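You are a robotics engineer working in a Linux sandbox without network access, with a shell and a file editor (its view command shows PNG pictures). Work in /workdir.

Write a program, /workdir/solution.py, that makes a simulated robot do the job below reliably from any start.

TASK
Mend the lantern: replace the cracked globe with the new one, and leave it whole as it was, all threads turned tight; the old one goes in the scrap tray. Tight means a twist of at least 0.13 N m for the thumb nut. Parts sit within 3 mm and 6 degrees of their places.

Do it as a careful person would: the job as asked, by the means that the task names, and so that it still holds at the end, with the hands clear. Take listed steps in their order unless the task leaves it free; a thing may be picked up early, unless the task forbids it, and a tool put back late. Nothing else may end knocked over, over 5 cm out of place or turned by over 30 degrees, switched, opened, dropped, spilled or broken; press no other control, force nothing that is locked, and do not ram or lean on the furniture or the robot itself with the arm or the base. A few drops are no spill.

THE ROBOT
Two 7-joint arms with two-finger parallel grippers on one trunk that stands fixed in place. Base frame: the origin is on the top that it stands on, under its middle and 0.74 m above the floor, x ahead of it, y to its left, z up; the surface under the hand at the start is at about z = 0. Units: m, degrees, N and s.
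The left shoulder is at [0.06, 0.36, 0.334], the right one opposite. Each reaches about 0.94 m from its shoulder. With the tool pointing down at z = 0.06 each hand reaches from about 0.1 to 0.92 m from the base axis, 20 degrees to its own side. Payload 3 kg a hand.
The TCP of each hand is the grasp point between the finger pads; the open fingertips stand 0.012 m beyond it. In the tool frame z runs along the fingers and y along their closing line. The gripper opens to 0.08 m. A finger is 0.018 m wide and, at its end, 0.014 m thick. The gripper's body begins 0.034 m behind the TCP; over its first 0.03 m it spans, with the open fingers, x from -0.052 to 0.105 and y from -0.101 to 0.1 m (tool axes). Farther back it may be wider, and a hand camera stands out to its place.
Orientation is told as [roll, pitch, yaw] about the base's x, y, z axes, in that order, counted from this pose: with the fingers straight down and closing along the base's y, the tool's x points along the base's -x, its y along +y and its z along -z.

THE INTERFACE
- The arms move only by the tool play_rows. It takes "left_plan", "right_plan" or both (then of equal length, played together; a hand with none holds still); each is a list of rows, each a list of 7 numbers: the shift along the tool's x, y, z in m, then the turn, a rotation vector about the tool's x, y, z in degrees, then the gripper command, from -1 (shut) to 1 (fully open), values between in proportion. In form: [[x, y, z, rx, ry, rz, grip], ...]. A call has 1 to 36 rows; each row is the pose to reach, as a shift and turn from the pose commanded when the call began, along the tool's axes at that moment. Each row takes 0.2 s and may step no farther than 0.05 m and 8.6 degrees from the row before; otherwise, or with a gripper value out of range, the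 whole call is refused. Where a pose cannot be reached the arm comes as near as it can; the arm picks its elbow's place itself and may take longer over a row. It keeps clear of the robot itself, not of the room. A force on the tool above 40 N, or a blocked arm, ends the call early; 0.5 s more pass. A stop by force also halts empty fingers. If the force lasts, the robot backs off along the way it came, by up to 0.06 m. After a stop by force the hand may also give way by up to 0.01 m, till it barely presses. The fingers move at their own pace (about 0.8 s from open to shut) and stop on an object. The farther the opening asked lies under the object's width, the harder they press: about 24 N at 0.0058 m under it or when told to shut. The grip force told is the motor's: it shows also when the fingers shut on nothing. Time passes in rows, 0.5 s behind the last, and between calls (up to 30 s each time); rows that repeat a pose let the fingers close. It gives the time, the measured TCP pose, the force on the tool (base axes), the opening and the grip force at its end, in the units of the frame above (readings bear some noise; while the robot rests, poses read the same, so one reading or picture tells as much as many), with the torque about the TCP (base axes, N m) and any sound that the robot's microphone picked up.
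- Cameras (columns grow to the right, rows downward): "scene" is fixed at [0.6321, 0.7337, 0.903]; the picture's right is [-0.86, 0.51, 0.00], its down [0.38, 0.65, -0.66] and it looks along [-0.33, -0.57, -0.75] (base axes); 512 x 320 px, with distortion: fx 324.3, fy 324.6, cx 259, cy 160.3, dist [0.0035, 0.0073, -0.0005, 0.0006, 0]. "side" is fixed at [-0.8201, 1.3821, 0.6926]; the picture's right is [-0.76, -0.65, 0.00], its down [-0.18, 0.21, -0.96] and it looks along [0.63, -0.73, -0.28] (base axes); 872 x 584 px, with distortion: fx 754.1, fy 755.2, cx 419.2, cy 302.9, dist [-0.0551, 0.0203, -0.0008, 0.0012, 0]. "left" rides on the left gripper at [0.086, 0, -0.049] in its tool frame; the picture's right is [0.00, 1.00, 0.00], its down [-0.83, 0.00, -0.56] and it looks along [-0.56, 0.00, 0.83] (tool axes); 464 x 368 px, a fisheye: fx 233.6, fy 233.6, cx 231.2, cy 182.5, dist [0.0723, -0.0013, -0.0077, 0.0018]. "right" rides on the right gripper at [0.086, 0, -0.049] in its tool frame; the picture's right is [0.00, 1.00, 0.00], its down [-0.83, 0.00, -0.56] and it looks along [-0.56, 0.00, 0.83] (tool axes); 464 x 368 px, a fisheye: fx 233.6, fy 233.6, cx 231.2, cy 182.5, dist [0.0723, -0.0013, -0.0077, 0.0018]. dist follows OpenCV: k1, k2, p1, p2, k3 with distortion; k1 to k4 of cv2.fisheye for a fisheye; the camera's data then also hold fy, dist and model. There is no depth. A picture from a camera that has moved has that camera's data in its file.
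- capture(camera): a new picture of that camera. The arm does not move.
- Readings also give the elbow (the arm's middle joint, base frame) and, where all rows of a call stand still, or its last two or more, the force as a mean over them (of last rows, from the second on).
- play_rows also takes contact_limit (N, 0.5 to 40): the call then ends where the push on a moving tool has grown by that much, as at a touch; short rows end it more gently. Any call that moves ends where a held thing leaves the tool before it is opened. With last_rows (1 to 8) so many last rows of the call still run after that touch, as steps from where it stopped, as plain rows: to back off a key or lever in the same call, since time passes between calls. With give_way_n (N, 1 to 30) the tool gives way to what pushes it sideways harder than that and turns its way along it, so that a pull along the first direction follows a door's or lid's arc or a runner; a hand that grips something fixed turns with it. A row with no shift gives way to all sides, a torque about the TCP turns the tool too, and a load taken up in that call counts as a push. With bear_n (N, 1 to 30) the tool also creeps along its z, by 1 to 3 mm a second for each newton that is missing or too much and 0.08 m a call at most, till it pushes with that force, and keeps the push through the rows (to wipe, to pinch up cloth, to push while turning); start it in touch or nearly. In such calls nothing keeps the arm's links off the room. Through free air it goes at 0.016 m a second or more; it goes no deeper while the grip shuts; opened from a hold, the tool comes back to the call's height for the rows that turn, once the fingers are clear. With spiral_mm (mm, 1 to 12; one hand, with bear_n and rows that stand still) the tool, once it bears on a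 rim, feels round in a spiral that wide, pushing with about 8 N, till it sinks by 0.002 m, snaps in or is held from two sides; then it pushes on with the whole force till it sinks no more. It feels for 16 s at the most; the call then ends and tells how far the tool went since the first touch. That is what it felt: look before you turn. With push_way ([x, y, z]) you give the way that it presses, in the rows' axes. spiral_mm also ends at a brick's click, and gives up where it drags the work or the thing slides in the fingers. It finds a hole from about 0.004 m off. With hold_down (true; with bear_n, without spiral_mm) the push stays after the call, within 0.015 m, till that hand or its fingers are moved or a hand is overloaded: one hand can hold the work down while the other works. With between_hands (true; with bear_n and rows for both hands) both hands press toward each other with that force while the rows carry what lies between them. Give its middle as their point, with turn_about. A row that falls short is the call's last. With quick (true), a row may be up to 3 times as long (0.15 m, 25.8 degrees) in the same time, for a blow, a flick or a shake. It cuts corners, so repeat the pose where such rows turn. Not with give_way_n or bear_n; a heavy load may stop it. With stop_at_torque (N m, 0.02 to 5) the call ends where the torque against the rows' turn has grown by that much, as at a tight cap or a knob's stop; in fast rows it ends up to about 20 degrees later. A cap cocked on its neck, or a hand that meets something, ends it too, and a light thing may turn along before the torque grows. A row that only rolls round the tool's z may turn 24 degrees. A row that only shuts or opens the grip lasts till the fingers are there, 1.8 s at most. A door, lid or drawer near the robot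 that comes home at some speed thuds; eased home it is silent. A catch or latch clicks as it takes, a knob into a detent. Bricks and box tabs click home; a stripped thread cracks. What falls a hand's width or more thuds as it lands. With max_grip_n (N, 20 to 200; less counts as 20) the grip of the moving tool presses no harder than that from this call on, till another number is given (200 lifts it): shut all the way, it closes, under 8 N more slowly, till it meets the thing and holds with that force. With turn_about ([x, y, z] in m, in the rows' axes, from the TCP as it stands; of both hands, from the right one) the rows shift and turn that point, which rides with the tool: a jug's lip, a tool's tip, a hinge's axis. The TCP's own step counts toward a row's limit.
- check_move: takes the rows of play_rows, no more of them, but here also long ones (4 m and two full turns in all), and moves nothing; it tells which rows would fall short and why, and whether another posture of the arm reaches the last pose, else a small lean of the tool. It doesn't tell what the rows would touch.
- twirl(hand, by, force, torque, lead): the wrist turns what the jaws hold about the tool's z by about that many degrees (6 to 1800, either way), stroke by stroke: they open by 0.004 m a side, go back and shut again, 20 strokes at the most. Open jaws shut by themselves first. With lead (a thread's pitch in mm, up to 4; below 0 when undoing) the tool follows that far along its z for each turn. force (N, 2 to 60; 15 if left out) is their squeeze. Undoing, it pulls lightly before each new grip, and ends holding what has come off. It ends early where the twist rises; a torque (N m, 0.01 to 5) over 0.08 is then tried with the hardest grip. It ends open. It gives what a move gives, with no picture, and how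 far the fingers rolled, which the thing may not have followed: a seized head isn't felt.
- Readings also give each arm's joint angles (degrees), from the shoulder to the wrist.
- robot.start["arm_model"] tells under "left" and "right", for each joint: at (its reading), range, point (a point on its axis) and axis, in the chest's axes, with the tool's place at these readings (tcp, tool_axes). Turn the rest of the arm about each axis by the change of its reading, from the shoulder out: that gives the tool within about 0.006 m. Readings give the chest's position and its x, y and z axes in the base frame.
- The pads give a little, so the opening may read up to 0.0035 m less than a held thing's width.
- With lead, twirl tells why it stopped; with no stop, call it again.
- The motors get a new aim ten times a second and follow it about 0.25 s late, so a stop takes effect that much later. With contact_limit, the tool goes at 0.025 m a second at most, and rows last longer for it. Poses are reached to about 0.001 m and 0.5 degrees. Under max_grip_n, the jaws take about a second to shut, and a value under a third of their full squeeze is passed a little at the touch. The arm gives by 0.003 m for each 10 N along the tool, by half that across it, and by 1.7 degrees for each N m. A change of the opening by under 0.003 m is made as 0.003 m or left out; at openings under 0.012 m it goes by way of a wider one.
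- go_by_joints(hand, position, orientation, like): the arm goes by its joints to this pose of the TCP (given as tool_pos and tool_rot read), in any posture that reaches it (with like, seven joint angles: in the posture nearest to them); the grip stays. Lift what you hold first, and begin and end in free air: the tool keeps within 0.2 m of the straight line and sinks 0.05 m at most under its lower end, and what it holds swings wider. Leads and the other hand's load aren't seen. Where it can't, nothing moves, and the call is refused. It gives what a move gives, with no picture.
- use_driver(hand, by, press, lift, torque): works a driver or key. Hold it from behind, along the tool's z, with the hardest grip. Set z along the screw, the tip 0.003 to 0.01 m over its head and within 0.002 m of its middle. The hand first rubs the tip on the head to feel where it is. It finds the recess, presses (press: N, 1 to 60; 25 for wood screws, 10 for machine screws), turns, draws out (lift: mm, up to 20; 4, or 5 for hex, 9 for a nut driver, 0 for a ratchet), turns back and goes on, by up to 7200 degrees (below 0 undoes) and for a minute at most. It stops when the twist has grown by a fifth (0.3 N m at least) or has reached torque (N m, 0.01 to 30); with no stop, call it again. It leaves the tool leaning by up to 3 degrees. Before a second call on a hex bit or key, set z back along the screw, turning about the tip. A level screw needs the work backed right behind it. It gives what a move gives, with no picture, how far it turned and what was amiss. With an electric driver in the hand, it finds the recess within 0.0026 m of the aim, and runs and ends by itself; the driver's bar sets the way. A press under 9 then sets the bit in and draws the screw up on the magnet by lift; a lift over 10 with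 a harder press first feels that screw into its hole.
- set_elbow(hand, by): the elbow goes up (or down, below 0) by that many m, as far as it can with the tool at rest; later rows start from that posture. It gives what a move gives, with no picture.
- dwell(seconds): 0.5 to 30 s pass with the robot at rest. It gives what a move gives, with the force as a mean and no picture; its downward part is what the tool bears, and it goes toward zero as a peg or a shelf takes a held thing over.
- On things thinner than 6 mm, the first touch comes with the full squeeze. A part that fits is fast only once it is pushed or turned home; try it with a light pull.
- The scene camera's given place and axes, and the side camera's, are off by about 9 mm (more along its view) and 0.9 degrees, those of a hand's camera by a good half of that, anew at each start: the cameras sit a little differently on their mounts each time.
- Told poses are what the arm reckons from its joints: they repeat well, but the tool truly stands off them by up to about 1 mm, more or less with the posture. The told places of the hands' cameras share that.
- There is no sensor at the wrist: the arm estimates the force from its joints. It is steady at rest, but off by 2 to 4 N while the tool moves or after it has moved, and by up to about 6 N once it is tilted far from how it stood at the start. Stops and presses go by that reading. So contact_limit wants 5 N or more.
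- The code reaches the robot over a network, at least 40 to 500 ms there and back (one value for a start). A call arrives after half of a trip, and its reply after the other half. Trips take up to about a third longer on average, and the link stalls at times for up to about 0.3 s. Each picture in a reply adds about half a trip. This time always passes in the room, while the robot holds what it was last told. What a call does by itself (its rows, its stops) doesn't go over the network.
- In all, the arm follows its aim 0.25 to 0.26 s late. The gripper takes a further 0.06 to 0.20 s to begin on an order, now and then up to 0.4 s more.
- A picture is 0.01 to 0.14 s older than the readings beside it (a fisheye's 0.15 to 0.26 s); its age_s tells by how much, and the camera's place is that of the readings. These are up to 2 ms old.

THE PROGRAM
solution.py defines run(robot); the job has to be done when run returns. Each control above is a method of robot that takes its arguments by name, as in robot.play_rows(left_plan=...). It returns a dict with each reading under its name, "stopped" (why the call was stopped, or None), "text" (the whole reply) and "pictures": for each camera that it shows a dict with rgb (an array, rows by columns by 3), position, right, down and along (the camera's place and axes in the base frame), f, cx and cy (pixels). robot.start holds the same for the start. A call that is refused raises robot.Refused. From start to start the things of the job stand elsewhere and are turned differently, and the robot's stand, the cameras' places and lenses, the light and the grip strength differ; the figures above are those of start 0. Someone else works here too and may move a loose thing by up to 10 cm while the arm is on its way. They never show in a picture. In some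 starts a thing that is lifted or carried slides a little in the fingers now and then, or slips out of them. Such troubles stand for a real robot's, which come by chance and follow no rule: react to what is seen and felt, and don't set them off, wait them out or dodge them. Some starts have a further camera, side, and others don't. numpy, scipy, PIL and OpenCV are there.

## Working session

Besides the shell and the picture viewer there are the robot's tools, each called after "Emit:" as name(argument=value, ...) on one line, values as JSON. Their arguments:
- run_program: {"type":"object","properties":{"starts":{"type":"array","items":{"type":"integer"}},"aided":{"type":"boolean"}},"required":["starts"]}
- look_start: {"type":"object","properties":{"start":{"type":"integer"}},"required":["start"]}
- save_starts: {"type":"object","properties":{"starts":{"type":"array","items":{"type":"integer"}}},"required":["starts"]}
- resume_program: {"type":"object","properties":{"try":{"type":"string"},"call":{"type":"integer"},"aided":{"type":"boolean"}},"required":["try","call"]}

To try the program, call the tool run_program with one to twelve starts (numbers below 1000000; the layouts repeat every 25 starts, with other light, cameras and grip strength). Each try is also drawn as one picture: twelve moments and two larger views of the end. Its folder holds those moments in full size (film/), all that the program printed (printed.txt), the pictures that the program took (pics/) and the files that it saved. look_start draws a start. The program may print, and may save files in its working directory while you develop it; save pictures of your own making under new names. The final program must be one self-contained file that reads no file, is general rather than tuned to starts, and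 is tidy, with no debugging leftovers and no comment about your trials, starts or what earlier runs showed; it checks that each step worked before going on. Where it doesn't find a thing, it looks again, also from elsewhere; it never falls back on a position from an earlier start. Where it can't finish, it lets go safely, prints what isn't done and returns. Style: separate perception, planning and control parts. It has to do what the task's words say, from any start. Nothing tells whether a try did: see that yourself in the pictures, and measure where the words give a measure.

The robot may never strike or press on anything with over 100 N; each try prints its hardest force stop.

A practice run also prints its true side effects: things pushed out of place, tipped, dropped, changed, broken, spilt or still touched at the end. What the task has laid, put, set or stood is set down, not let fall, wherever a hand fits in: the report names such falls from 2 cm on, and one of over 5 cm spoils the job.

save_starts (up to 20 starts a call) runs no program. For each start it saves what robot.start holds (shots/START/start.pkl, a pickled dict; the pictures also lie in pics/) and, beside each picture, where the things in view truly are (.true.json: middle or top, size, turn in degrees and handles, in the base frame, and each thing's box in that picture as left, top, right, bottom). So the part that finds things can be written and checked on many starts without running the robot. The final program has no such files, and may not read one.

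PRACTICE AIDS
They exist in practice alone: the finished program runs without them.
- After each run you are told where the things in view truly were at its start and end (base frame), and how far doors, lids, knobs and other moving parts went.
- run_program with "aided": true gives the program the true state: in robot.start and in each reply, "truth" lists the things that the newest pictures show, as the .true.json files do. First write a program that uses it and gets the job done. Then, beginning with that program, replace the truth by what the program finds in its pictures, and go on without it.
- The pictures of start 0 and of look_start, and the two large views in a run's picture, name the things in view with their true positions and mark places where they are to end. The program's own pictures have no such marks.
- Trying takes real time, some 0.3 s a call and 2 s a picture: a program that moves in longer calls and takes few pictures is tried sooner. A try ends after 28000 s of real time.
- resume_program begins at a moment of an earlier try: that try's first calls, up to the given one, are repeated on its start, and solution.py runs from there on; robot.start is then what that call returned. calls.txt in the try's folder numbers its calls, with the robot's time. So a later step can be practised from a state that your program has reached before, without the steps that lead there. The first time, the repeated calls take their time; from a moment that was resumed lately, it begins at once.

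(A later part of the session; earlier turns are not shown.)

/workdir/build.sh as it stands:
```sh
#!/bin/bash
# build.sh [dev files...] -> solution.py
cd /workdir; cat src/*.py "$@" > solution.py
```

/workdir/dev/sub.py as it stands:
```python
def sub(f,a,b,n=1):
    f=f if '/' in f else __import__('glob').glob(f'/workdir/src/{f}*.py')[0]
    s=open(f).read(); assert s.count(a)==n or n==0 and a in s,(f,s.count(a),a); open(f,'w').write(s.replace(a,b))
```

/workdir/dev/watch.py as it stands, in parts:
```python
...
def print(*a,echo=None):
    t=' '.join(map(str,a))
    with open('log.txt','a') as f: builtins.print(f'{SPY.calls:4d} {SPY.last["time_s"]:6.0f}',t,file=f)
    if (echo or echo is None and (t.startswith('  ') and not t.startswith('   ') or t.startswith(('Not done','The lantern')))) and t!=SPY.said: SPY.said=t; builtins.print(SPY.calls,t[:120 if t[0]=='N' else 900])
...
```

```bash
cd /workdir; cat src/50_control.py
```

```text
# ---------------------------------------------------------------- control

class Arm:
    """One arm of the robot: its readings, and moves in the base frame."""

    def __init__(self, robot, hand):
        self.robot, self.hand = robot, hand
        self.asked, self.tilt = OPEN, 0.    # the opening that the fingers drive to, and their tilt
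        self.read(robot.start)
        self.aim = self.point, self.axes

    def read(self, reply):
        self.point = np.array(reply[self.hand + '_tool_pos'])
        self.axes = Rotation.from_euler('xyz', reply[self.hand + '_tool_rot'], degrees=True).as_matrix() @ FINGERS_DOWN
        self.joints = np.array(reply[self.hand + '_joint angles'])
        self.force = np.array(reply[self.hand + '_contact_force'])
        self.torque = np.array(reply[self.hand + '_torque'])
        self.opening = reply[self.hand + '_opening']
        self.stopped = reply.get('stopped') or ('out of reach' in reply['text'] and 'the pose is out of reach')

    @property
    def heading(self):
        return heading_of(self.aim[1])

    @property
    def pressing(self):
        return abs(self.opening - self.asked) > 0.0025

    def call(self, control, aim=None, **arguments):
        """Use one of the robot's controls. aim is the pose that it should end at, if that is known."""
        try:
            reply = getattr(self.robot, control)(**arguments)
        except self.robot.Refused as refusal:
            raise Trouble(f'{control} was refused: {refusal}') from None
        self.read(reply)
        arrived = (aim and not self.stopped and np.linalg.norm(aim[0] - self.point) < 0.006
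                   and np.linalg.norm(aim[1] - self.axes) < 0.04)
        self.aim = aim if arrived else (self.point, self.axes)
        if control == 'go_by_joints' or abs(tilt_of(self.aim[1]) - self.tilt) > 4:
            self.tilt = tilt_of(self.aim[1])
        return reply

    def play(self, poses, **options):
        """Go through these poses, one a row. Tells whether all were played."""
        grip = 2 * self.asked / OPEN - 1
        for first in range(0, len(poses), 36):
            (origin, axes), some = self.aim, poses[first:first + 36]
            rows = [[*(axes.T @ (point - origin)), *Rotation.from_matrix(axes.T @ turned).as_rotvec(degrees=True), grip]
                    for point, turned in some]
            self.call('play_rows', some[-1], **{self.hand + '_plan': np.round(rows, 6).tolist()}, **options)
            if self.stopped:
                return False
        return True

    def path(self, stops, step):
        """Poses along straight lines through the stops. Each is a point with the turn and the pitch up to there."""
        poses = [self.aim]
        for *point, turn, pitch in stops:
            origin, axes = poses[-1]
            self.tilt += pitch
            lean = Rotation.from_matrix(tool_axes(heading_of(axes), self.tilt) @ axes.T)
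            count = int(max(np.linalg.norm(point - origin) / step, np.hypot(turn, np.degrees(lean.magnitude())) / 8)) + 1
            if len(stops) == 1 or count > 1 or turn or np.linalg.norm(point - origin) > 0.001:
                poses += [(origin + share * (point - origin),
                           (Rotation.from_euler('z', share * turn, degrees=True) * lean ** share).as_matrix() @ axes)
                          for share in np.arange(1, count + 1) / count]
        return poses[1:]

    def line(self, point, turn=0., step=0.03):
        return self.path([(*point, turn, 0)], step)

    def move_through(self, stops, step=0.04):
        """Move through free air."""
        if not self.play(self.path(stops, step)) or np.linalg.norm(self.point - stops[-1][:3]) > 0.006:
            raise Trouble(f'the {self.hand} hand did not get there: {self.stopped or "it fell short"}')

    def move(self, point, turn=0., step=0.03):
        self.move_through([(*point, turn, 0)], step)

    def feel(self, point, step, limit):
        """Move slowly till a touch. Tells whether the point was reached."""
        return self.play(self.line(point, step=step), contact_limit=limit)

    def settle(self, point):
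        """Take out what the joints' friction leaves between the aim and the tool."""
        for _ in range(2):
            if np.linalg.norm(point - self.point) > 0.0005:
                self.play(self.line(self.aim[0] + point - self.point))

        letting_go = self.pressing and self.asked < self.opening < opening
        self.asked = opening
        self.play([self.aim])
        if letting_go:
            self.aim = self.point, self.aim[1]

    def shut_on(self, part, grasp, ridden=False):
        """Take hold of a part. Under a rider the fingers drive no farther than a full squeeze needs, so they cannot snap on it."""
        width = grasp.width or part.width
        self.set_grip(OPEN if grasp.ajar < width else (width - 0.007) * ridden)
        if self.stopped or abs(self.opening - width) > 0.003:
            raise Trouble(f'the fingers did not get the {part.name}: they are {self.opening:.3f} m apart')

    def open_to(self, opening):
        if abs(self.opening - opening) > 0.003:
            self.set_grip(opening)

    def withdraw(self, opening):
        """Let go with this opening, and go up into free air. Fingers that are caught inside a thing are drawn out shut."""
        self.open_to(opening)
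        if self.opening < opening - 0.01:
            self.set_grip(0)
            self.feel(self.aim[0] - 0.05 * self.aim[1][:, 2], 0.005, 15)
        if self.point[2] < ENTRY_HEIGHT - 0.005:
            self.feel(entry_point(self.aim[0] + LOOK_RISE * UP), 0.005, 15)
        self.open_to(OPEN)

    def go(self, postures):
        """Go through these postures by the joints, in steps so short that the arm keeps to the straight way."""
        for start, goal in zip([self.joints] + postures, postures):
            count = int(np.ceil(np.abs(goal - start).max() / 40 - 0.02))
            for share in np.arange(1, count + 1) / max(count, 1):
                joints = start + share * (goal - start)
                point, axes = tool_pose(self.hand, joints)
                angles = Rotation.from_matrix(axes @ FINGERS_DOWN).as_euler('xyz', degrees=True)
                self.call('go_by_joints', (point, axes), hand=self.hand, position=point.tolist(),
                          orientation=angles.tolist(), like=joints.tolist())
                astray = np.linalg.norm(np.subtract(*arm_balls(self.hand, [joints, self.joints])[0][:, 9:]), axis=1).max()
                if self.stopped or astray > 0.06:
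                    raise Trouble(f'the {self.hand} arm did not get to its posture: {self.stopped or "it took another"}')

    def roll(self, turn):
        """Turn the upright tool on the spot, in long steps."""
        point, axes = self.aim
        turns = np.linspace(0, turn, int(abs(turn) / 22) + 2)[1:]
        if not self.play([(point, axes @ Rotation.from_euler('z', -angle, degrees=True).as_matrix()) for angle in turns]):
            raise Trouble(f'the {self.hand} hand could not turn: {self.stopped}')

    def seek_hole(self):
        """Bear down lightly and feel round till the held part sinks."""
        self.play([self.aim] * 3, bear_n=7, spiral_mm=5, push_way=(self.aim[1].T @ -UP).tolist())

    def capture(self):
        """A picture from the hand's camera, taken once the arm is at rest."""
        time.sleep(0.3)
        return self.robot.capture(camera=self.hand)['pictures'][self.hand]
```

```bash
cd /workdir/dev; python3 - <<'E'
from sub import sub
sub('50','Take hold of a part. Under a rider the fingers drive no farther than a full squeeze needs, so they cannot snap on it.','Take hold of a part. Under a rider the fingers drive no farther than a full squeeze needs, lest they snap on it.')
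E
cd ..; awk 'length>130{print FILENAME": "FNR": "length}' src/*.py; ./build.sh; python3 -c "import solution; print('ok')"; wc -l solution.py; grep -n "truth\|open(" solution.py | head; grep "^205\|^209" pics/b_syn2.txt | cut -c1-900; cat dev/runbench.sh
```

```text
ok
2053 solution.py
205 cpu 222 spots 0 takes 1 rows 1 fall 0.00 over.1 0 over.04 0 edge 1.00 far 0.00 X0  Not done: undo the thu [[0.27, 0.42], [0.25, 0.15], [0.23, -0.1]] ['there is no way to turn the thumb nut', 'there is no way to turn the thumb nut', 'there is no way to turn the thumb nut', 'there is no way to turn the thumb nut', 'there is no way to turn the thumb nut']
209 cpu 679 spots 0 takes 17 rows 112 fall 11.66 over.1 52 over.04 85 edge 0.21 far 0.50 T7 H7 G6 N0 N0 N0 N0 N0 N0 N0 N0 N0 N0 N0 N0 C20 N12  Not done: put on the r [[0.09, 0.14], [0.31, 0.02], [0.23, -0.12]] ['there is no way to move the reflector', 'there is no way to move the reflector', 'there is no way to move the reflector', 'there is no way to move the reflector', 'there is no way to move the reflector']
#!/bin/bash
# runbench.sh srcdir tag seed
cd /workdir/dev; rm -rf /tmp/src_$2; cp -r $1 /tmp/src_$2
seq ${4:-0} ${5:-24} | xargs -P2 -n1 python3 bench.py /tmp/src_$2 $3 > ../pics/b_$2.txt 2>&1
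sort -n ../pics/b_$2.txt -o ../pics/b_$2.txt
awk '{c+=$3;t+=$7;f+=$11;o+=$13;p+=$15;s+=($5==0)} END {print "cpu",c/NR,"takes",t/NR,"fall",f/NR,"over.1",o/NR,"over.04",p/NR,"nospots",s,"n",NR}' ../pics/b_$2.txt
```

```bash
cd /workdir; cat src/60_job.py
```

```text
# ---------------------------------------------------------------- the job

SYMMETRY = {GUARD: 90, HOOD: 30}    # turns that leave a part as it was
MOST_STEPS, MOST_TROUBLES = 70, 15


class Job:
    """The steps of the job. Each is chosen by where the parts are, so that a failed one is taken up again."""

    def __init__(self, robot):
        self.handler = Handler(robot)
        self.thread = Thread(self.handler)
        self.spots = None
        self.in_the_way = False    # whether the new globe has to go to another spot first

    @property
    def world(self):
        return self.handler.world

    def on_lantern(self, part):
        return part in self.world.stack(LANTERN)

    def seat(self, part):
        return self.thread.foot() if part is NUT else self.world.feet[LANTERN] + part.seat * UP

    def look_over(self):
        self.handler.survey()
        self.spots = self.handler.planner().share_out_table(self.handler.postures())
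        place = self.world.feet[NEW_GLOBE]
        self.in_the_way = np.linalg.norm(self.spots.get(NEW_GLOBE, place) - place) > 0.001

    def make_room(self):
        self.park(NEW_GLOBE, NEW_GLOBE.loose)
        self.in_the_way = False

    def no_way(self, part):
        """Give up on a part for now. Next time a hand may feel its way closer to what hems it in."""
        self.world.cramped[part] = min(self.world.cramped.get(part, 0) + 0.012, 0.036)
        raise Trouble(f'there is no way to move the {part.name}')

    def stage(self, part, grasps, goal):
        """Move a part to a spot from which it can be taken to the goal."""
        for slack in SLACKS:
            spots = self.handler.planner(slack).spots_in_reach(part, grasps, goal, self.world.free_spots(part))
            if self.handler.move_part(part, part.loose, spots):
                return
        self.no_way(part)

    def park(self, part, grasps):
        """Move a part to the spot that is kept for it, or else to any free one. Tells whether there was a way."""
        free = self.world.free_spots(part)
        kept = [spot for spot in free if part in self.spots and np.linalg.norm(spot - self.spots[part]) < 0.022]
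        return self.handler.move_part(part, grasps, kept, slacks=SLACKS[:2]) or self.handler.move_part(part, grasps, free)

    def take_off(self, part):
        if part is NUT:
            self.thread.undone -= 720    # should it not come off, it is undone some more
        if not self.park(part, [part.fit]):
            if self.on_lantern(NEW_GLOBE):
                raise Trouble(f'there is no way to take off the {part.name}')
            self.stage(NEW_GLOBE, [NEW_GLOBE.fit], self.seat(NEW_GLOBE))

    def shift(self, part):
        """Move a fallen part, as it lies, to where there is room to stand it up. Tells whether there was a way."""
        handler, fall, heading = self.handler, FALLS[part], self.world.lying[part][0]
        grasps = [grasp for grasp in fall.shifts if handler.planner(SLACKS[-1]).taking(part, grasp)]
        return any(handler.move_part(part, grasps, handler.planner().roomy_spots(part, fall.rights[0], heading + turn), [turn])
                   for turn in handler.random.permutation(ANY_TURN[1::3]) if grasps)

    def stand_up(self, part):
        """Set a part upright on the table. It has fallen over, or rests askew on the lantern or the cracked globe."""
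        fall = FALLS[part]
        if self.on_lantern(part):
            self.take_off(part)
            return
        if self.world.feet[part][2] > 0.03:
            righted = self.park(part, ASKEW_GRASPS)
        elif fall.lean == 180:
            righted = self.handler.turn_over(part, *fall.rights) or self.shift(part)
        else:
            righted = self.park(part, fall.rights) or self.shift(part)
        if not righted:
            self.no_way(part)

    def fit(self, part):
        if part is NUT:
            self.thread.undone = THREAD
        move, goal = self.handler.move_part, self.seat(part)
        turns = ANY_TURN[(ANY_TURN + self.handler.turned[part]) % SYMMETRY.get(part, 15) == 0]
        if part is REFLECTOR and OLD_GLOBE not in self.world.stack(part):
            top = self.world.feet[OLD_GLOBE] + (REFLECTOR.seat - OLD_GLOBE.seat) * UP
            if not move(part, part.loose, [top]):
                self.no_way(part)
        elif not (move(part, [part.fit], [goal], turns, SLACKS[:2]) or move(part, [part.fit], [goal])):
            self.stage(part, [part.fit], goal)

    def scrap(self):
        self.handler.missing = [TRAY]
        self.handler.seek()
        goal = self.world.feet[TRAY] + TRAY_FLOOR * UP
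        if not self.handler.move_part(OLD_GLOBE, OLD_GLOBE.loose, [goal]):
            self.stage(OLD_GLOBE, OLD_GLOBE.loose, goal)

    def steps_left(self):
        """What is still to be done, in its order: each step in words and as a function."""
        handler, steps = self.handler, []
        if self.spots is None:
            return [('find the things and mend the lantern', self.look_over)]
        if handler.load:
            return [(f'put down the {handler.load.part.name}', handler.put_away)]
        if handler.missing:
            steps.append((f'look for the {handler.missing[0].name}', handler.seek))
        steps += [(f'stand the {part.name} up', partial(self.stand_up, part)) for part in self.world.lying
                  if not (part is OLD_GLOBE and TRAY in self.world.stack(part) and self.on_lantern(REFLECTOR))]
        if self.in_the_way:
            steps.append(('move the new globe aside', self.make_room))
        old = self.on_lantern(OLD_GLOBE)
        if old and self.on_lantern(NUT) and self.thread.undone < OFF_THREAD:
            steps.append(('undo the thumb nut', self.thread.undo))
        steps += [(f'take off the {part.name}', partial(self.take_off, part))
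                  for part in (NUT, HOOD, GUARD, OLD_GLOBE) if old and self.on_lantern(part)]
        for part in (NEW_GLOBE, REFLECTOR, OLD_GLOBE, GUARD, HOOD, NUT):
            if part is OLD_GLOBE and TRAY not in self.world.stack(part):
                steps.append(('put the cracked globe in the tray', self.scrap))
            if part is not OLD_GLOBE and (old or not self.on_lantern(part)):
                steps.append((f'put on the {part.name}', partial(self.fit, part)))
        if old or not self.thread.tight:
            steps.append(('tighten the thumb nut', self.thread.tighten))
        return steps

    def run(self):
        troubles = 0
        for _ in range(MOST_STEPS):
            steps = self.steps_left()
            if not steps or troubles >= MOST_TROUBLES:
                break
            words, step = steps[0]
            print(words)
            try:
                step()
            except Exception as trouble:    # whatever went wrong, the hands have to be made safe
                print(f'  {trouble}')
                troubles += 3 if step == self.handler.seek else 1    # a search in vain has already looked everywhere twice
                self.handler.recover()
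        left = [words for words, _ in self.steps_left()]
        self.handler.finish()
        print('Not done: ' + '; '.join(left) if left else 'The lantern is mended.')


def run(robot):
    Job(robot).run()
```

```bash
cd /workdir; pkill -f runbench; pkill xargs; pkill -f bench.py; sleep 1; cp solution.py old/solution_ctx10_a.py; rm -rf old/src_ctx10; cp -r src old/src_ctx10; md5sum solution.py; cat src/*.py | md5sum
```

```text
662785fb8d1d5fb897337e51a7aa45f5  solution.py
662785fb8d1d5fb897337e51a7aa45f5  -
```

Emit:
run_program(starts=[1012,1013,1014,1015,1016,1017,1018,1019,1020,1021,1022,1023])

```text
start 1012: the program ran to its end; ended at 927 s after 610 calls; force stops 0; side effects: none; picture: runs/067_start1012/film.png
truly, at the start (base frame, m): lantern base middle [0.106, 0.137, 0.095], turned -134.0 degrees; new globe middle [0.173, -0.004, 0.035], turned 137.0 degrees; lantern reflector middle [0.108, 0.139, 0.126], turned -134.0 degrees; wire guard middle [0.108, 0.139, 0.101], turned -134.0 degrees; lantern hood middle [0.108, 0.139, 0.158], turned -134.0 degrees; thumb nut middle [0.108, 0.139, 0.186], turned -134.0 degrees; cracked globe middle [0.108, 0.139, 0.087], turned -134.0 degrees; lamp scrap top [0.16, -0.164, 0.004], turned -113.0 degrees; leaflet middle [0.511, 0.472, 0.133], turned -95.0 degrees; spare globes box middle [0.6, -0.05, 0.045], turned -89.0 degrees
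truly, at the end (base frame, m): lantern base middle [0.092, 0.144, 0.095], turned -132.0 degrees; new globe middle [0.094, 0.147, 0.087], turned 92.0 degrees; lantern reflector middle [0.094, 0.147, 0.125], turned -163.0 degrees; wire guard middle [0.094, 0.147, 0.1], turned -133.0 degrees; lantern hood middle [0.094, 0.147, 0.158], turned -136.0 degrees; thumb nut middle [0.094, 0.147, 0.186], turned 47.0 degrees; cracked globe middle [0.157, -0.163, 0.039], turned -146.0 degrees; lamp scrap top [0.16, -0.164, 0.004], turned -113.0 degrees
find the things and mend the lantern
undo the thumb nut
take off the thumb nut
take off the hood
take off the guard
take off the cracked globe
put on the new globe
put on the reflector
put the cracked globe in the tray
put on the guard
put on the hood
put on the thumb nut
tighten the thumb nut
  the thumb nut took a twist of 0.21 N m
The lantern is mended.

start 1013: the program ran to its end; ended at 1057 s after 632 calls; force stops 0; side effects: none; picture: runs/067_start1013/film.png
truly, at the start (base frame, m): lantern base middle [0.124, 0.085, 0.095], turned -126.0 degrees; new globe middle [0.211, 0.202, 0.035], turned -70.0 degrees; lantern reflector middle [0.126, 0.087, 0.126], turned -126.0 degrees; wire guard middle [0.126, 0.087, 0.101], turned -126.0 degrees; lantern hood middle [0.126, 0.087, 0.158], turned -126.0 degrees; thumb nut middle [0.126, 0.087, 0.186], turned -126.0 degrees; cracked globe middle [0.126, 0.087, 0.087], turned -126.0 degrees; lamp scrap top [0.17, -0.106, 0.004], turned -65.0 degrees; leaflet middle [0.409, 0.421, 0.133], turned -83.0 degrees; spare globes box middle [0.55, 0.0, 0.045], turned -89.0 degrees; lamp cells box middle [0.55, -0.24, 0.035], turned -92.0 degrees
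truly, at the end (base frame, m): lantern base middle [0.119, 0.084, 0.095], turned -124.0 degrees; new globe middle [0.12, 0.086, 0.087], turned -72.0 degrees; lantern reflector middle [0.12, 0.086, 0.125], turned -170.0 degrees; wire guard middle [0.12, 0.086, 0.1], turned -129.0 degrees; lantern hood middle [0.12, 0.086, 0.158], turned -125.0 degrees; thumb nut middle [0.121, 0.086, 0.186], turned 98.0 degrees; cracked globe middle [0.169, -0.109, 0.039], turned -154.0 degrees; lamp scrap top [0.17, -0.106, 0.004], turned -65.0 degrees
find the things and mend the lantern
move the new globe aside
  the new globe has been moved
move the new globe aside
undo the thumb nut
take off the thumb nut
take off the hood
take off the guard
take off the cracked globe
put on the new globe
put on the reflector
put the cracked globe in the tray
put on the guard
put on the hood
put on the thumb nut
tighten the thumb nut
  the thumb nut took a twist of 0.18 N m
The lantern is mended.

start 1014: the program ran to its end; ended at 1022 s after 626 calls; force stops 0; side effects: none; picture: runs/067_start1014/film.png
truly, at the start (base frame, m): lantern base middle [0.125, 0.143, 0.095], turned -97.0 degrees; new globe middle [0.141, -0.032, 0.035], turned -145.0 degrees; lantern reflector middle [0.125, 0.146, 0.126], turned -97.0 degrees; wire guard middle [0.125, 0.146, 0.101], turned -97.0 degrees; lantern hood middle [0.125, 0.146, 0.158], turned -97.0 degrees; thumb nut middle [0.125, 0.146, 0.186], turned -97.0 degrees; cracked globe middle [0.125, 0.146, 0.087], turned -97.0 degrees; lamp scrap top [0.255, -0.236, 0.004], turned -101.0 degrees; leaflet middle [0.444, 0.378, 0.133], turned -94.0 degrees; spare globes box middle [0.6, -0.15, 0.045], turned -89.0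 degrees
truly, at the end (base frame, m): lantern base middle [0.11, 0.145, 0.095], turned -70.0 degrees; new globe middle [0.109, 0.146, 0.087], turned -169.0 degrees; lantern reflector middle [0.109, 0.147, 0.125], turned -158.0 degrees; wire guard middle [0.109, 0.147, 0.1], turned -71.0 degrees; lantern hood middle [0.109, 0.147, 0.158], turned -71.0 degrees; thumb nut middle [0.109, 0.147, 0.186], turned 149.0 degrees; cracked globe middle [0.256, -0.235, 0.039], turned 88.0 degrees; lamp scrap top [0.255, -0.236, 0.004], turned -101.0 degrees
find the things and mend the lantern
undo the thumb nut
take off the thumb nut
take off the hood
take off the guard
take off the cracked globe
put on the new globe
put on the reflector
put the cracked globe in the tray
  the cracked globe has been moved
put the cracked globe in the tray
put on the guard
put on the hood
put on the thumb nut
tighten the thumb nut
  the thumb nut took a twist of 0.15 N m
The lantern is mended.

start 1015: the program ran to its end; ended at 1405 s after 1012 calls; force stops 0; side effects: none; picture: runs/067_start1015/film.png
truly, at the start (base frame, m): lantern base middle [0.047, 0.186, 0.095], turned -103.0 degrees; new globe middle [0.225, 0.073, 0.035], turned 104.0 degrees; lantern reflector middle [0.048, 0.188, 0.126], turned -103.0 degrees; wire guard middle [0.048, 0.188, 0.101], turned -103.0 degrees; lantern hood middle [0.048, 0.188, 0.158], turned -103.0 degrees; thumb nut middle [0.048, 0.188, 0.186], turned -103.0 degrees; cracked globe middle [0.048, 0.188, 0.087], turned -103.0 degrees; lamp scrap top [0.13, -0.183, 0.004], turned -71.0 degrees; lamp cells box middle [0.55, -0.29, 0.035], turned -92.0 degrees; leaflet middle [0.467, 0.325, 0.133], turned -74.0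 degrees
truly, at the end (base frame, m): lantern base middle [0.05, 0.201, 0.095], turned -97.0 degrees; new globe middle [0.05, 0.203, 0.087], turned 112.0 degrees; lantern reflector middle [0.05, 0.203, 0.125], turned -97.0 degrees; wire guard middle [0.05, 0.203, 0.101], turned -96.0 degrees; lantern hood middle [0.05, 0.204, 0.158], turned -130.0 degrees; thumb nut middle [0.05, 0.204, 0.186], turned 95.0 degrees; cracked globe middle [0.126, -0.182, 0.039], turned 15.0 degrees; lamp scrap top [0.13, -0.183, 0.004], turned -71.0 degrees
find the things and mend the lantern
move the new globe aside
undo the thumb nut
take off the thumb nut
take off the hood
take off the guard
take off the cracked globe
put on the new globe
put on the reflector
put the cracked globe in the tray
put on the guard
put on the hood
  the right hand did not get there: stopped in row 4 (right hand): the held thing left the tool; the commanded pose is now the measured one
look for the hood
put on the hood
put on the thumb nut
tighten the thumb nut
  the thumb nut took a twist of 0.18 N m
The lantern is mended.

start 1016: the program ran to its end; ended at 1041 s after 633 calls; force stops 0; side effects: none; picture: runs/067_start1016/film.png
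truly, at the start (base frame, m): lantern base middle [0.131, -0.125, 0.095], turned -84.0 degrees; new globe middle [0.358, -0.354, 0.035], turned 97.0 degrees; lantern reflector middle [0.131, -0.122, 0.126], turned -84.0 degrees; wire guard middle [0.131, -0.122, 0.101], turned -84.0 degrees; lantern hood middle [0.131, -0.122, 0.158], turned -84.0 degrees; thumb nut middle [0.131, -0.122, 0.186], turned -84.0 degrees; cracked globe middle [0.131, -0.122, 0.087], turned -84.0 degrees; lamp scrap top [0.143, -0.551, 0.004], turned -125.0 degrees; leaflet middle [0.504, 0.167, 0.133], turned -71.0 degrees; scrap tray middle [0.143, -0.551, 0.018], turned -125.0 degrees; spare globes box middle [0.65, -0.4, 0.045], turned -89.0 degrees; lamp cells box middle [0.65, -0.64, 0.035], turned -92.0 degrees
truly, at the end (base frame, m): lantern base middle [0.134, -0.12, 0.095], turned -74.0 degrees; new globe middle [0.133, -0.117, 0.087], turned 62.0 degrees; lantern reflector middle [0.133, -0.118, 0.125], turned -151.0 degrees; wire guard middle [0.133, -0.118, 0.1], turned -76.0 degrees; lantern hood middle [0.133, -0.118, 0.158], turned -76.0 degrees; thumb nut middle [0.133, -0.117, 0.186], turned -179.0 degrees; cracked globe middle [0.144, -0.552, 0.039], turned -114.0 degrees; lamp scrap top [0.143, -0.551, 0.004], turned -125.0 degrees; line spool middle [0.26, 0.92, 0.029], turned -90.0 degrees; scrap tray middle [0.143, -0.551, 0.018], turned -125.0 degrees
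find the things and mend the lantern
undo the thumb nut
take off the thumb nut
take off the hood
take off the guard
take off the cracked globe
put on the new globe
put on the reflector
put the cracked globe in the tray
  the right arm did not get to its posture: it took another
put on the guard
put on the hood
put on the thumb nut
  the thumb nut has been moved
put on the thumb nut
  the thumb nut has been moved
put on the thumb nut
tighten the thumb nut
  the thumb nut took a twist of 0.21 N m
The lantern is mended.

start 1017: the program ran to its end; ended at 1224 s after 704 calls; force stops 0; side effects: none; picture: runs/067_start1017/film.png
truly, at the start (base frame, m): lantern base middle [0.191, 0.092, 0.095], turned -56.0 degrees; new globe middle [0.217, 0.228, 0.035], turned -72.0 degrees; wire guard middle [0.189, 0.094, 0.101], turned -56.0 degrees; lantern hood middle [0.189, 0.094, 0.158], turned -56.0 degrees; thumb nut middle [0.189, 0.094, 0.186], turned -56.0 degrees; cracked globe middle [0.189, 0.094, 0.087], turned -56.0 degrees; lamp scrap top [0.16, -0.065, 0.004], turned -173.0 degrees; leaflet middle [0.437, 0.522, 0.133], turned -70.0 degrees; spare globes box middle [0.6, -0.05, 0.045], turned -89.0 degrees; lamp cells box middle [0.6, -0.29, 0.035], turned -92.0 degrees
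truly, at the end (base frame, m): lantern base middle [0.192, 0.102, 0.095], turned -66.0 degrees; new globe middle [0.191, 0.105, 0.087], turned -30.0 degrees; lantern reflector middle [0.19, 0.104, 0.125], turned -94.0 degrees; wire guard middle [0.191, 0.105, 0.1], turned -62.0 degrees; lantern hood middle [0.191, 0.105, 0.158], turned -6.0 degrees; thumb nut middle [0.191, 0.105, 0.186], turned 130.0 degrees; cracked globe middle [0.161, -0.067, 0.039], turned -92.0 degrees; lamp scrap top [0.16, -0.065, 0.004], turned -173.0 degrees
find the things and mend the lantern
undo the thumb nut
take off the thumb nut
take off the hood
take off the guard
take off the cracked globe
put on the new globe
  the left hand did not get there: stopped in row 6 (left hand): the held thing left the tool; the commanded pose is now the measured one
look for the new globe
stand the new globe up
look for the new globe
put on the new globe
put on the reflector
put the cracked globe in the tray
put on the guard
put on the hood
  the fingers did not get the hood: they are 0.000 m apart
put on the hood
  the hood has been moved
put on the hood
put on the hood
put on the thumb nut
tighten the thumb nut
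  the thumb nut took a twist of 0.24 N m
The lantern is mended.

start 1018: the program ran to its end; ended at 1188 s after 745 calls; force stops 0; side effects: none; picture: runs/067_start1018/film.png
truly, at the start (base frame, m): lantern base middle [0.17, 0.196, 0.095], turned -94.0 degrees; new globe middle [0.029, 0.105, 0.035], turned -114.0 degrees; lantern reflector middle [0.17, 0.199, 0.126], turned -94.0 degrees; wire guard middle [0.17, 0.199, 0.101], turned -94.0 degrees; lantern hood middle [0.17, 0.199, 0.158], turned -94.0 degrees; thumb nut middle [0.17, 0.199, 0.186], turned -94.0 degrees; cracked globe middle [0.17, 0.199, 0.087], turned -94.0 degrees; lamp scrap top [0.142, -0.061, 0.004], turned -105.0 degrees; leaflet middle [0.432, 0.428, 0.133], turned -109.0 degrees; spare globes box middle [0.55, -0.1, 0.045], turned -89.0 degrees
truly, at the end (base frame, m): lantern base middle [0.162, 0.209, 0.095], turned -89.0 degrees; new globe middle [0.162, 0.212, 0.087], turned 97.0 degrees; lantern reflector middle [0.162, 0.212, 0.125], turned 166.0 degrees; wire guard middle [0.162, 0.212, 0.101], turned -87.0 degrees; lantern hood middle [0.162, 0.212, 0.158], turned -119.0 degrees; thumb nut middle [0.162, 0.212, 0.186], turned 160.0 degrees; cracked globe middle [0.139, -0.059, 0.039], turned -90.0 degrees; lamp scrap top [0.142, -0.061, 0.004], turned -105.0 degrees
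find the things and mend the lantern
move the new globe aside
undo the thumb nut
take off the thumb nut
take off the hood
take off the guard
take off the cracked globe
put on the new globe
put on the reflector
put the cracked globe in the tray
put on the guard
put on the hood
put on the thumb nut
tighten the thumb nut
  the thumb nut took a twist of 0.27 N m
The lantern is mended.

start 1019: the program ran to its end; ended at 2080 s after 1199 calls; force stops 0; side effects: none; picture: runs/067_start1019/film.png
truly, at the start (base frame, m): lantern base middle [0.097, 0.191, 0.095], turned -74.0 degrees; new globe middle [0.201, 0.206, 0.035], turned -13.0 degrees; lantern reflector middle [0.096, 0.194, 0.126], turned -74.0 degrees; wire guard middle [0.096, 0.194, 0.101], turned -74.0 degrees; lantern hood middle [0.096, 0.194, 0.158], turned -74.0 degrees; thumb nut middle [0.096, 0.194, 0.186], turned -74.0 degrees; cracked globe middle [0.096, 0.194, 0.087], turned -74.0 degrees; lamp scrap top [0.108, -0.139, 0.004], turned -116.0 degrees; leaflet middle [0.421, 0.51, 0.133], turned -90.0 degrees; spare globes box middle [0.55, -0.05, 0.045], turned -89.0 degrees
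truly, at the end (base frame, m): lantern base middle [0.109, 0.202, 0.095], turned -87.0 degrees; new globe middle [0.109, 0.205, 0.087], turned -36.0 degrees; lantern reflector middle [0.109, 0.205, 0.125], turned -87.0 degrees; wire guard middle [0.109, 0.205, 0.1], turned -89.0 degrees; lantern hood middle [0.109, 0.204, 0.158], turned -84.0 degrees; thumb nut middle [0.108, 0.204, 0.186], turned 137.0 degrees; cracked globe middle [0.095, -0.158, 0.039], turned 127.0 degrees; lamp scrap top [0.098, -0.161, 0.004], turned -102.0 degrees
find the things and mend the lantern
undo the thumb nut
take off the thumb nut
take off the hood
take off the guard
take off the cracked globe
put on the new globe
put on the reflector
put the cracked globe in the tray
  the cracked globe has been moved
put the cracked globe in the tray
  the left hand did not get there: stopped in row 6 (left hand): the held thing left the tool; the commanded pose is now the measured one
look for the cracked globe
stand the cracked globe up
  there is no way to move the cracked globe
stand the cracked globe up
  the cracked globe is not to be seen
look for the cracked globe
  the cracked globe is nowhere to be seen
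look for the cracked globe
stand the cracked globe up
look for the cracked globe
stand the cracked globe up
look for the cracked globe
put the cracked globe in the tray
put on the guard
put on the hood
put on the thumb nut
  nothing bears the thumb nut
look for the thumb nut
  there is no way for the right arm
  there is no way for the right arm
  there is no way for the right arm
tighten the thumb nut
  the thumb nut took a twist of 0.22 N m
The lantern is mended.

start 1020: the program ran to its end; ended at 1130 s after 645 calls; force stops 0; side effects: none; picture: runs/067_start1020/film.png
truly, at the start (base frame, m): lantern base middle [0.303, -0.281, 0.095], turned -64.0 degrees; new globe middle [0.118, -0.146, 0.035], turned -10.0 degrees; wire guard middle [0.302, -0.279, 0.101], turned -64.0 degrees; lantern hood middle [0.302, -0.279, 0.158], turned -64.0 degrees; thumb nut middle [0.302, -0.279, 0.186], turned -64.0 degrees; cracked globe middle [0.302, -0.279, 0.087], turned -64.0 degrees; lamp scrap top [0.142, -0.536, 0.004], turned -91.0 degrees; leaflet middle [0.594, 0.073, 0.133], turned -78.0 degrees; scrap tray middle [0.142, -0.536, 0.018], turned -91.0 degrees
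truly, at the end (base frame, m): lantern base middle [0.303, -0.279, 0.095], turned -69.0 degrees; new globe middle [0.303, -0.277, 0.087], turned 26.0 degrees; lantern reflector middle [0.303, -0.277, 0.125], turned -89.0 degrees; wire guard middle [0.303, -0.277, 0.1], turned 4.0 degrees; lantern hood middle [0.303, -0.277, 0.158], turned -69.0 degrees; thumb nut middle [0.302, -0.277, 0.186], turned 148.0 degrees; cracked globe middle [0.146, -0.535, 0.039], turned -74.0 degrees; lamp scrap top [0.142, -0.536, 0.004], turned -91.0 degrees
find the things and mend the lantern
undo the thumb nut
take off the thumb nut
take off the hood
take off the guard
take off the cracked globe
put on the new globe
put on the reflector
put the cracked globe in the tray
put on the guard
  the right hand did not get there: stopped in row 4 (right hand): the held thing left the tool; the commanded pose is now the measured one
look for the guard
put on the guard
put on the hood
put on the thumb nut
tighten the thumb nut
  the thumb nut took a twist of 0.18 N m
The lantern is mended.

start 1021: the program ran to its end; ended at 1028 s after 735 calls; force stops 0; side effects: none; picture: runs/067_start1021/film.png
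truly, at the start (base frame, m): lantern base middle [0.108, -0.189, 0.095], turned -111.0 degrees; new globe middle [0.242, -0.384, 0.035], turned -29.0 degrees; lantern reflector middle [0.109, -0.186, 0.126], turned -111.0 degrees; wire guard middle [0.109, -0.186, 0.101], turned -111.0 degrees; lantern hood middle [0.109, -0.186, 0.158], turned -111.0 degrees; thumb nut middle [0.109, -0.186, 0.186], turned -111.0 degrees; cracked globe middle [0.109, -0.186, 0.087], turned -111.0 degrees; lamp scrap top [0.26, -0.557, 0.004], turned -110.0 degrees; leaflet middle [0.558, 0.109, 0.133], turned -83.0 degrees; scrap tray middle [0.26, -0.557, 0.018], turned -110.0 degrees; spare globes box middle [0.65, -0.4, 0.045], turned -89.0 degrees; lamp cells box middle [0.65, -0.64, 0.035], turned -92.0 degrees
truly, at the end (base frame, m): lantern base middle [0.108, -0.186, 0.095], turned -117.0 degrees; new globe middle [0.11, -0.183, 0.087], turned -71.0 degrees; lantern reflector middle [0.109, -0.183, 0.125], turned -72.0 degrees; wire guard middle [0.109, -0.183, 0.1], turned -118.0 degrees; lantern hood middle [0.11, -0.183, 0.158], turned -118.0 degrees; thumb nut middle [0.109, -0.183, 0.186], turned 84.0 degrees; cracked globe middle [0.258, -0.556, 0.039], turned -120.0 degrees; lamp scrap top [0.26, -0.557, 0.004], turned -110.0 degrees
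find the things and mend the lantern
undo the thumb nut
take off the thumb nut
take off the hood
take off the guard
take off the cracked globe
put on the new globe
put on the reflector
put the cracked globe in the tray
put on the guard
put on the hood
put on the thumb nut
tighten the thumb nut
  the thumb nut took a twist of 0.17 N m
The lantern is mended.

start 1022: the program ran to its end; ended at 1016 s after 586 calls; force stops 0; side effects: none; picture: runs/067_start1022/film.png
truly, at the start (base frame, m): lantern base middle [0.237, 0.213, 0.095], turned -145.0 degrees; new globe middle [0.077, 0.229, 0.035], turned -170.0 degrees; lantern reflector middle [0.239, 0.215, 0.126], turned -145.0 degrees; wire guard middle [0.239, 0.215, 0.101], turned -145.0 degrees; lantern hood middle [0.239, 0.215, 0.158], turned -145.0 degrees; thumb nut middle [0.239, 0.215, 0.186], turned -145.0 degrees; cracked globe middle [0.239, 0.215, 0.087], turned -145.0 degrees; lamp scrap top [0.168, -0.078, 0.004], turned -66.0 degrees; lamp cells box middle [0.6, -0.29, 0.035], turned -92.0 degrees; leaflet middle [0.587, 0.295, 0.133], turned -90.0 degrees
truly, at the end (base frame, m): lantern base middle [0.228, 0.224, 0.095], turned -157.0 degrees; new globe middle [0.231, 0.225, 0.087], turned -71.0 degrees; lantern reflector middle [0.231, 0.225, 0.125], turned -142.0 degrees; wire guard middle [0.231, 0.225, 0.101], turned -154.0 degrees; lantern hood middle [0.231, 0.224, 0.158], turned -157.0 degrees; thumb nut middle [0.231, 0.225, 0.186], turned 61.0 degrees; cracked globe middle [0.168, -0.081, 0.039], turned -136.0 degrees; lamp scrap top [0.168, -0.078, 0.004], turned -66.0 degrees
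find the things and mend the lantern
undo the thumb nut
take off the thumb nut
take off the hood
take off the guard
take off the cracked globe
put on the new globe
  there is no way to move the new globe
put on the new globe
put on the reflector
put the cracked globe in the tray
put on the guard
put on the hood
put on the thumb nut
tighten the thumb nut
  the thumb nut took a twist of 0.24 N m
The lantern is mended.

start 1023: the program ran to its end; ended at 1099 s after 651 calls; force stops 0; side effects: none; picture: runs/067_start1023/film.png
truly, at the start (base frame, m): lantern base middle [0.153, -0.111, 0.095], turned -27.0 degrees; new globe middle [0.292, 0.059, 0.035], turned -11.0 degrees; lantern reflector middle [0.15, -0.11, 0.126], turned -27.0 degrees; wire guard middle [0.15, -0.11, 0.101], turned -27.0 degrees; lantern hood middle [0.15, -0.11, 0.158], turned -27.0 degrees; thumb nut middle [0.15, -0.11, 0.186], turned -27.0 degrees; cracked globe middle [0.15, -0.11, 0.087], turned -27.0 degrees; lamp scrap top [0.304, -0.312, 0.004], turned -126.0 degrees; spare globes box middle [0.65, -0.2, 0.045], turned -89.0 degrees; scrap tray middle [0.304, -0.312, 0.018], turned -126.0 degrees; leaflet middle [0.619, 0.228, 0.133], turned -88.0 degrees
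truly, at the end (base frame, m): lantern base middle [0.181, -0.112, 0.095], turned -46.0 degrees; new globe middle [0.18, -0.11, 0.087], turned -74.0 degrees; lantern reflector middle [0.179, -0.109, 0.125], turned -22.0 degrees; wire guard middle [0.18, -0.109, 0.1], turned -54.0 degrees; lantern hood middle [0.179, -0.109, 0.158], turned -113.0 degrees; thumb nut middle [0.179, -0.11, 0.186], turned 137.0 degrees; cracked globe middle [0.308, -0.313, 0.039], turned 29.0 degrees; lamp scrap top [0.304, -0.312, 0.004], turned -126.0 degrees
find the things and mend the lantern
undo the thumb nut
take off the thumb nut
take off the hood
take off the guard
take off the cracked globe
put on the new globe
put on the reflector
put the cracked globe in the tray
put on the guard
put on the hood
put on the thumb nut
tighten the thumb nut
  the thumb nut took a twist of 0.19 N m
The lantern is mended.
```

```bash
cd /workdir; md5sum solution.py; cat src/*.py | md5sum; ls runs/067_start1019; ls runs/067_start1019/film | head -20; cat src/52_thread.py
```

```text
662785fb8d1d5fb897337e51a7aa45f5  solution.py
662785fb8d1d5fb897337e51a7aa45f5  -
calls.txt
film
film.png
pics
printed.txt
solution.py
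00_0s.png
01_47s.png
02_127s.png
03_198s.png
04_307s.png
05_472s.png
06_731s.png
07_914s.png
08_1137s.png
09_1409s.png
10_1731s.png
11_2080s.png
OFF_THREAD = THREAD + 240   # so far from its seat the nut is surely free
TIGHT, FIRM = 0.13, 0.06    # N m: the twist that is asked for, and the least that stands out from the noise
REGRIP = NUT.width + 0.016  # the opening between two strokes


class Thread:
    """Turns the thumb nut stroke by stroke, and counts how far it is from its seat."""

    def __init__(self, handler):
        self.handler = handler
        self.undone, self.tight = 0., True
        self.arm = self.swing = self.first = self.slack = self.home = None

    def foot(self):
        """Where the nut's foot is on the rod."""
        return self.handler.world.feet[LANTERN] + (NUT.seat + LEAD * np.clip(self.undone, 0, THREAD)) * UP

    def approach(self):
        """Bring the fingers round the nut, and find the headings between which the hand can roll there."""
        handler = self.handler
        plan = first_plan(handler.planner(slack).taking(NUT, NUT.fit, swing=True) for slack in SLACKS)
        if plan is None:
            raise Trouble('there is no way to turn the thumb nut')
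        self.arm = arm = handler.approach(NUT, plan)
        for self.slack in SLACKS:
            ways, there = handler.present(arm, self.slack), handler.world.stack(NUT)
            self.swing = [arm.heading + ways.free_turn(sense, skip=there) for sense in (-1, 1)]
            if self.span() >= LEAST_SWING * self.slack:
                break
        else:
            raise Trouble('there is no room to turn the thumb nut')
        self.first = arm.heading
        arm.set_grip(REGRIP)
        self.home = self.foot()

    def span(self):
        return self.swing[1] - self.swing[0]

    def heading(self):
        """The hand's heading, counted as in the swing."""
        return self.first + wrapped(self.arm.heading - self.first)

    def leave(self):
        self.arm.roll(self.first - self.heading())
        self.handler.leave(self.arm, NUT, NUT.fit)

    def wind_up(self, turn):
        """Bring the open fingers to a heading from which they can make this turn, and centre them on the nut.

        The arm's posture creeps from stroke to stroke. Once that has used up half of its room, the hand comes anew.
        The lantern creeps toward the side on which the hand is off centre, so the hand aims a little against its drift.
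        """
        ways, there = self.handler.present(self.arm, self.slack / 2), self.handler.world.stack(NUT)
        if not all(len(ways.follow(ways['point'], end - self.heading(), skip=there)) for end in self.swing):
            self.leave()
            self.approach()
        arm = self.arm
        if not self.swing[0] - 2 <= self.heading() + turn <= self.swing[1] + 2:
            arm.roll(self.swing[int(turn < 0)] - self.heading())
        self.handler.check_place(arm, NUT, whole=False)
        drift = (self.foot() - self.home) * LEVEL
        point = grasp_point(self.foot() - np.clip(0.2 * drift, -0.002, 0.002), 0., NUT.fit)
        arm.move(point)
        arm.settle(point)

    def stroke(self, turn, pressed=False):
        """Turn the nut, against the clock for turn > 0, and let go of it. Gives the twist that was left in the hand.

        A pressed stroke bears on the nut, so that the lantern stays put under a firm twist.
        """
        self.wind_up(turn)
        arm = self.arm
        arm.shut_on(NUT, NUT.fit)
        if pressed:
            arm.play(arm.line(arm.aim[0] - 0.003 * UP))
            arm.play(arm.line(arm.aim[0] - 0.001 * UP, turn))
        else:
            if turn < 0:
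                arm.play(arm.line(arm.aim[0] - 0.001 * UP))
            arm.roll(turn)
        twist = arm.torque[2]
        arm.set_grip(REGRIP)
        self.undone += turn
        self.handler.world.feet[NUT] = self.foot()
        return (arm.torque[2] - twist) * np.sign(turn)

    def undo(self):
        """Loosen the nut, and run it up till it lies free on the rod's end."""
        self.approach()
        self.tight, twists = False, []
        while len(twists) < 4 or (len(twists) < 12 and max(twists[-2:]) > 0.1):
            twists.append(self.stroke(20, pressed=True))
        while self.undone < OFF_THREAD:
            self.stroke(min(self.span(), OFF_THREAD - self.undone + 10))
        self.leave()

    def tighten(self):
        """Run the nut down till shortly before its seat, then feel for the seat and tighten in short strokes.

        A single reading of the twist is rough, so several firm ones have to add up, and none counts before the seat is due.
        """
        self.approach()
        while self.undone > 100:
            self.stroke(-min(self.span(), self.undone - 90))
        twists = []
        while not self.tight:
            if self.undone < -720:
                raise Trouble('the thumb nut does not get tight')
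            twists.append(self.stroke(-9 if twists else -18, pressed=True))
            if self.undone > 0 or max(twists[-3:]) <= FIRM:
                twists = []
            self.tight = sum(twist for twist in twists if twist > FIRM) > 0.6 and max(twists) > TIGHT
        print(f'  the thumb nut took a twist of {max(twists):.2f} N m')
        self.leave()
```

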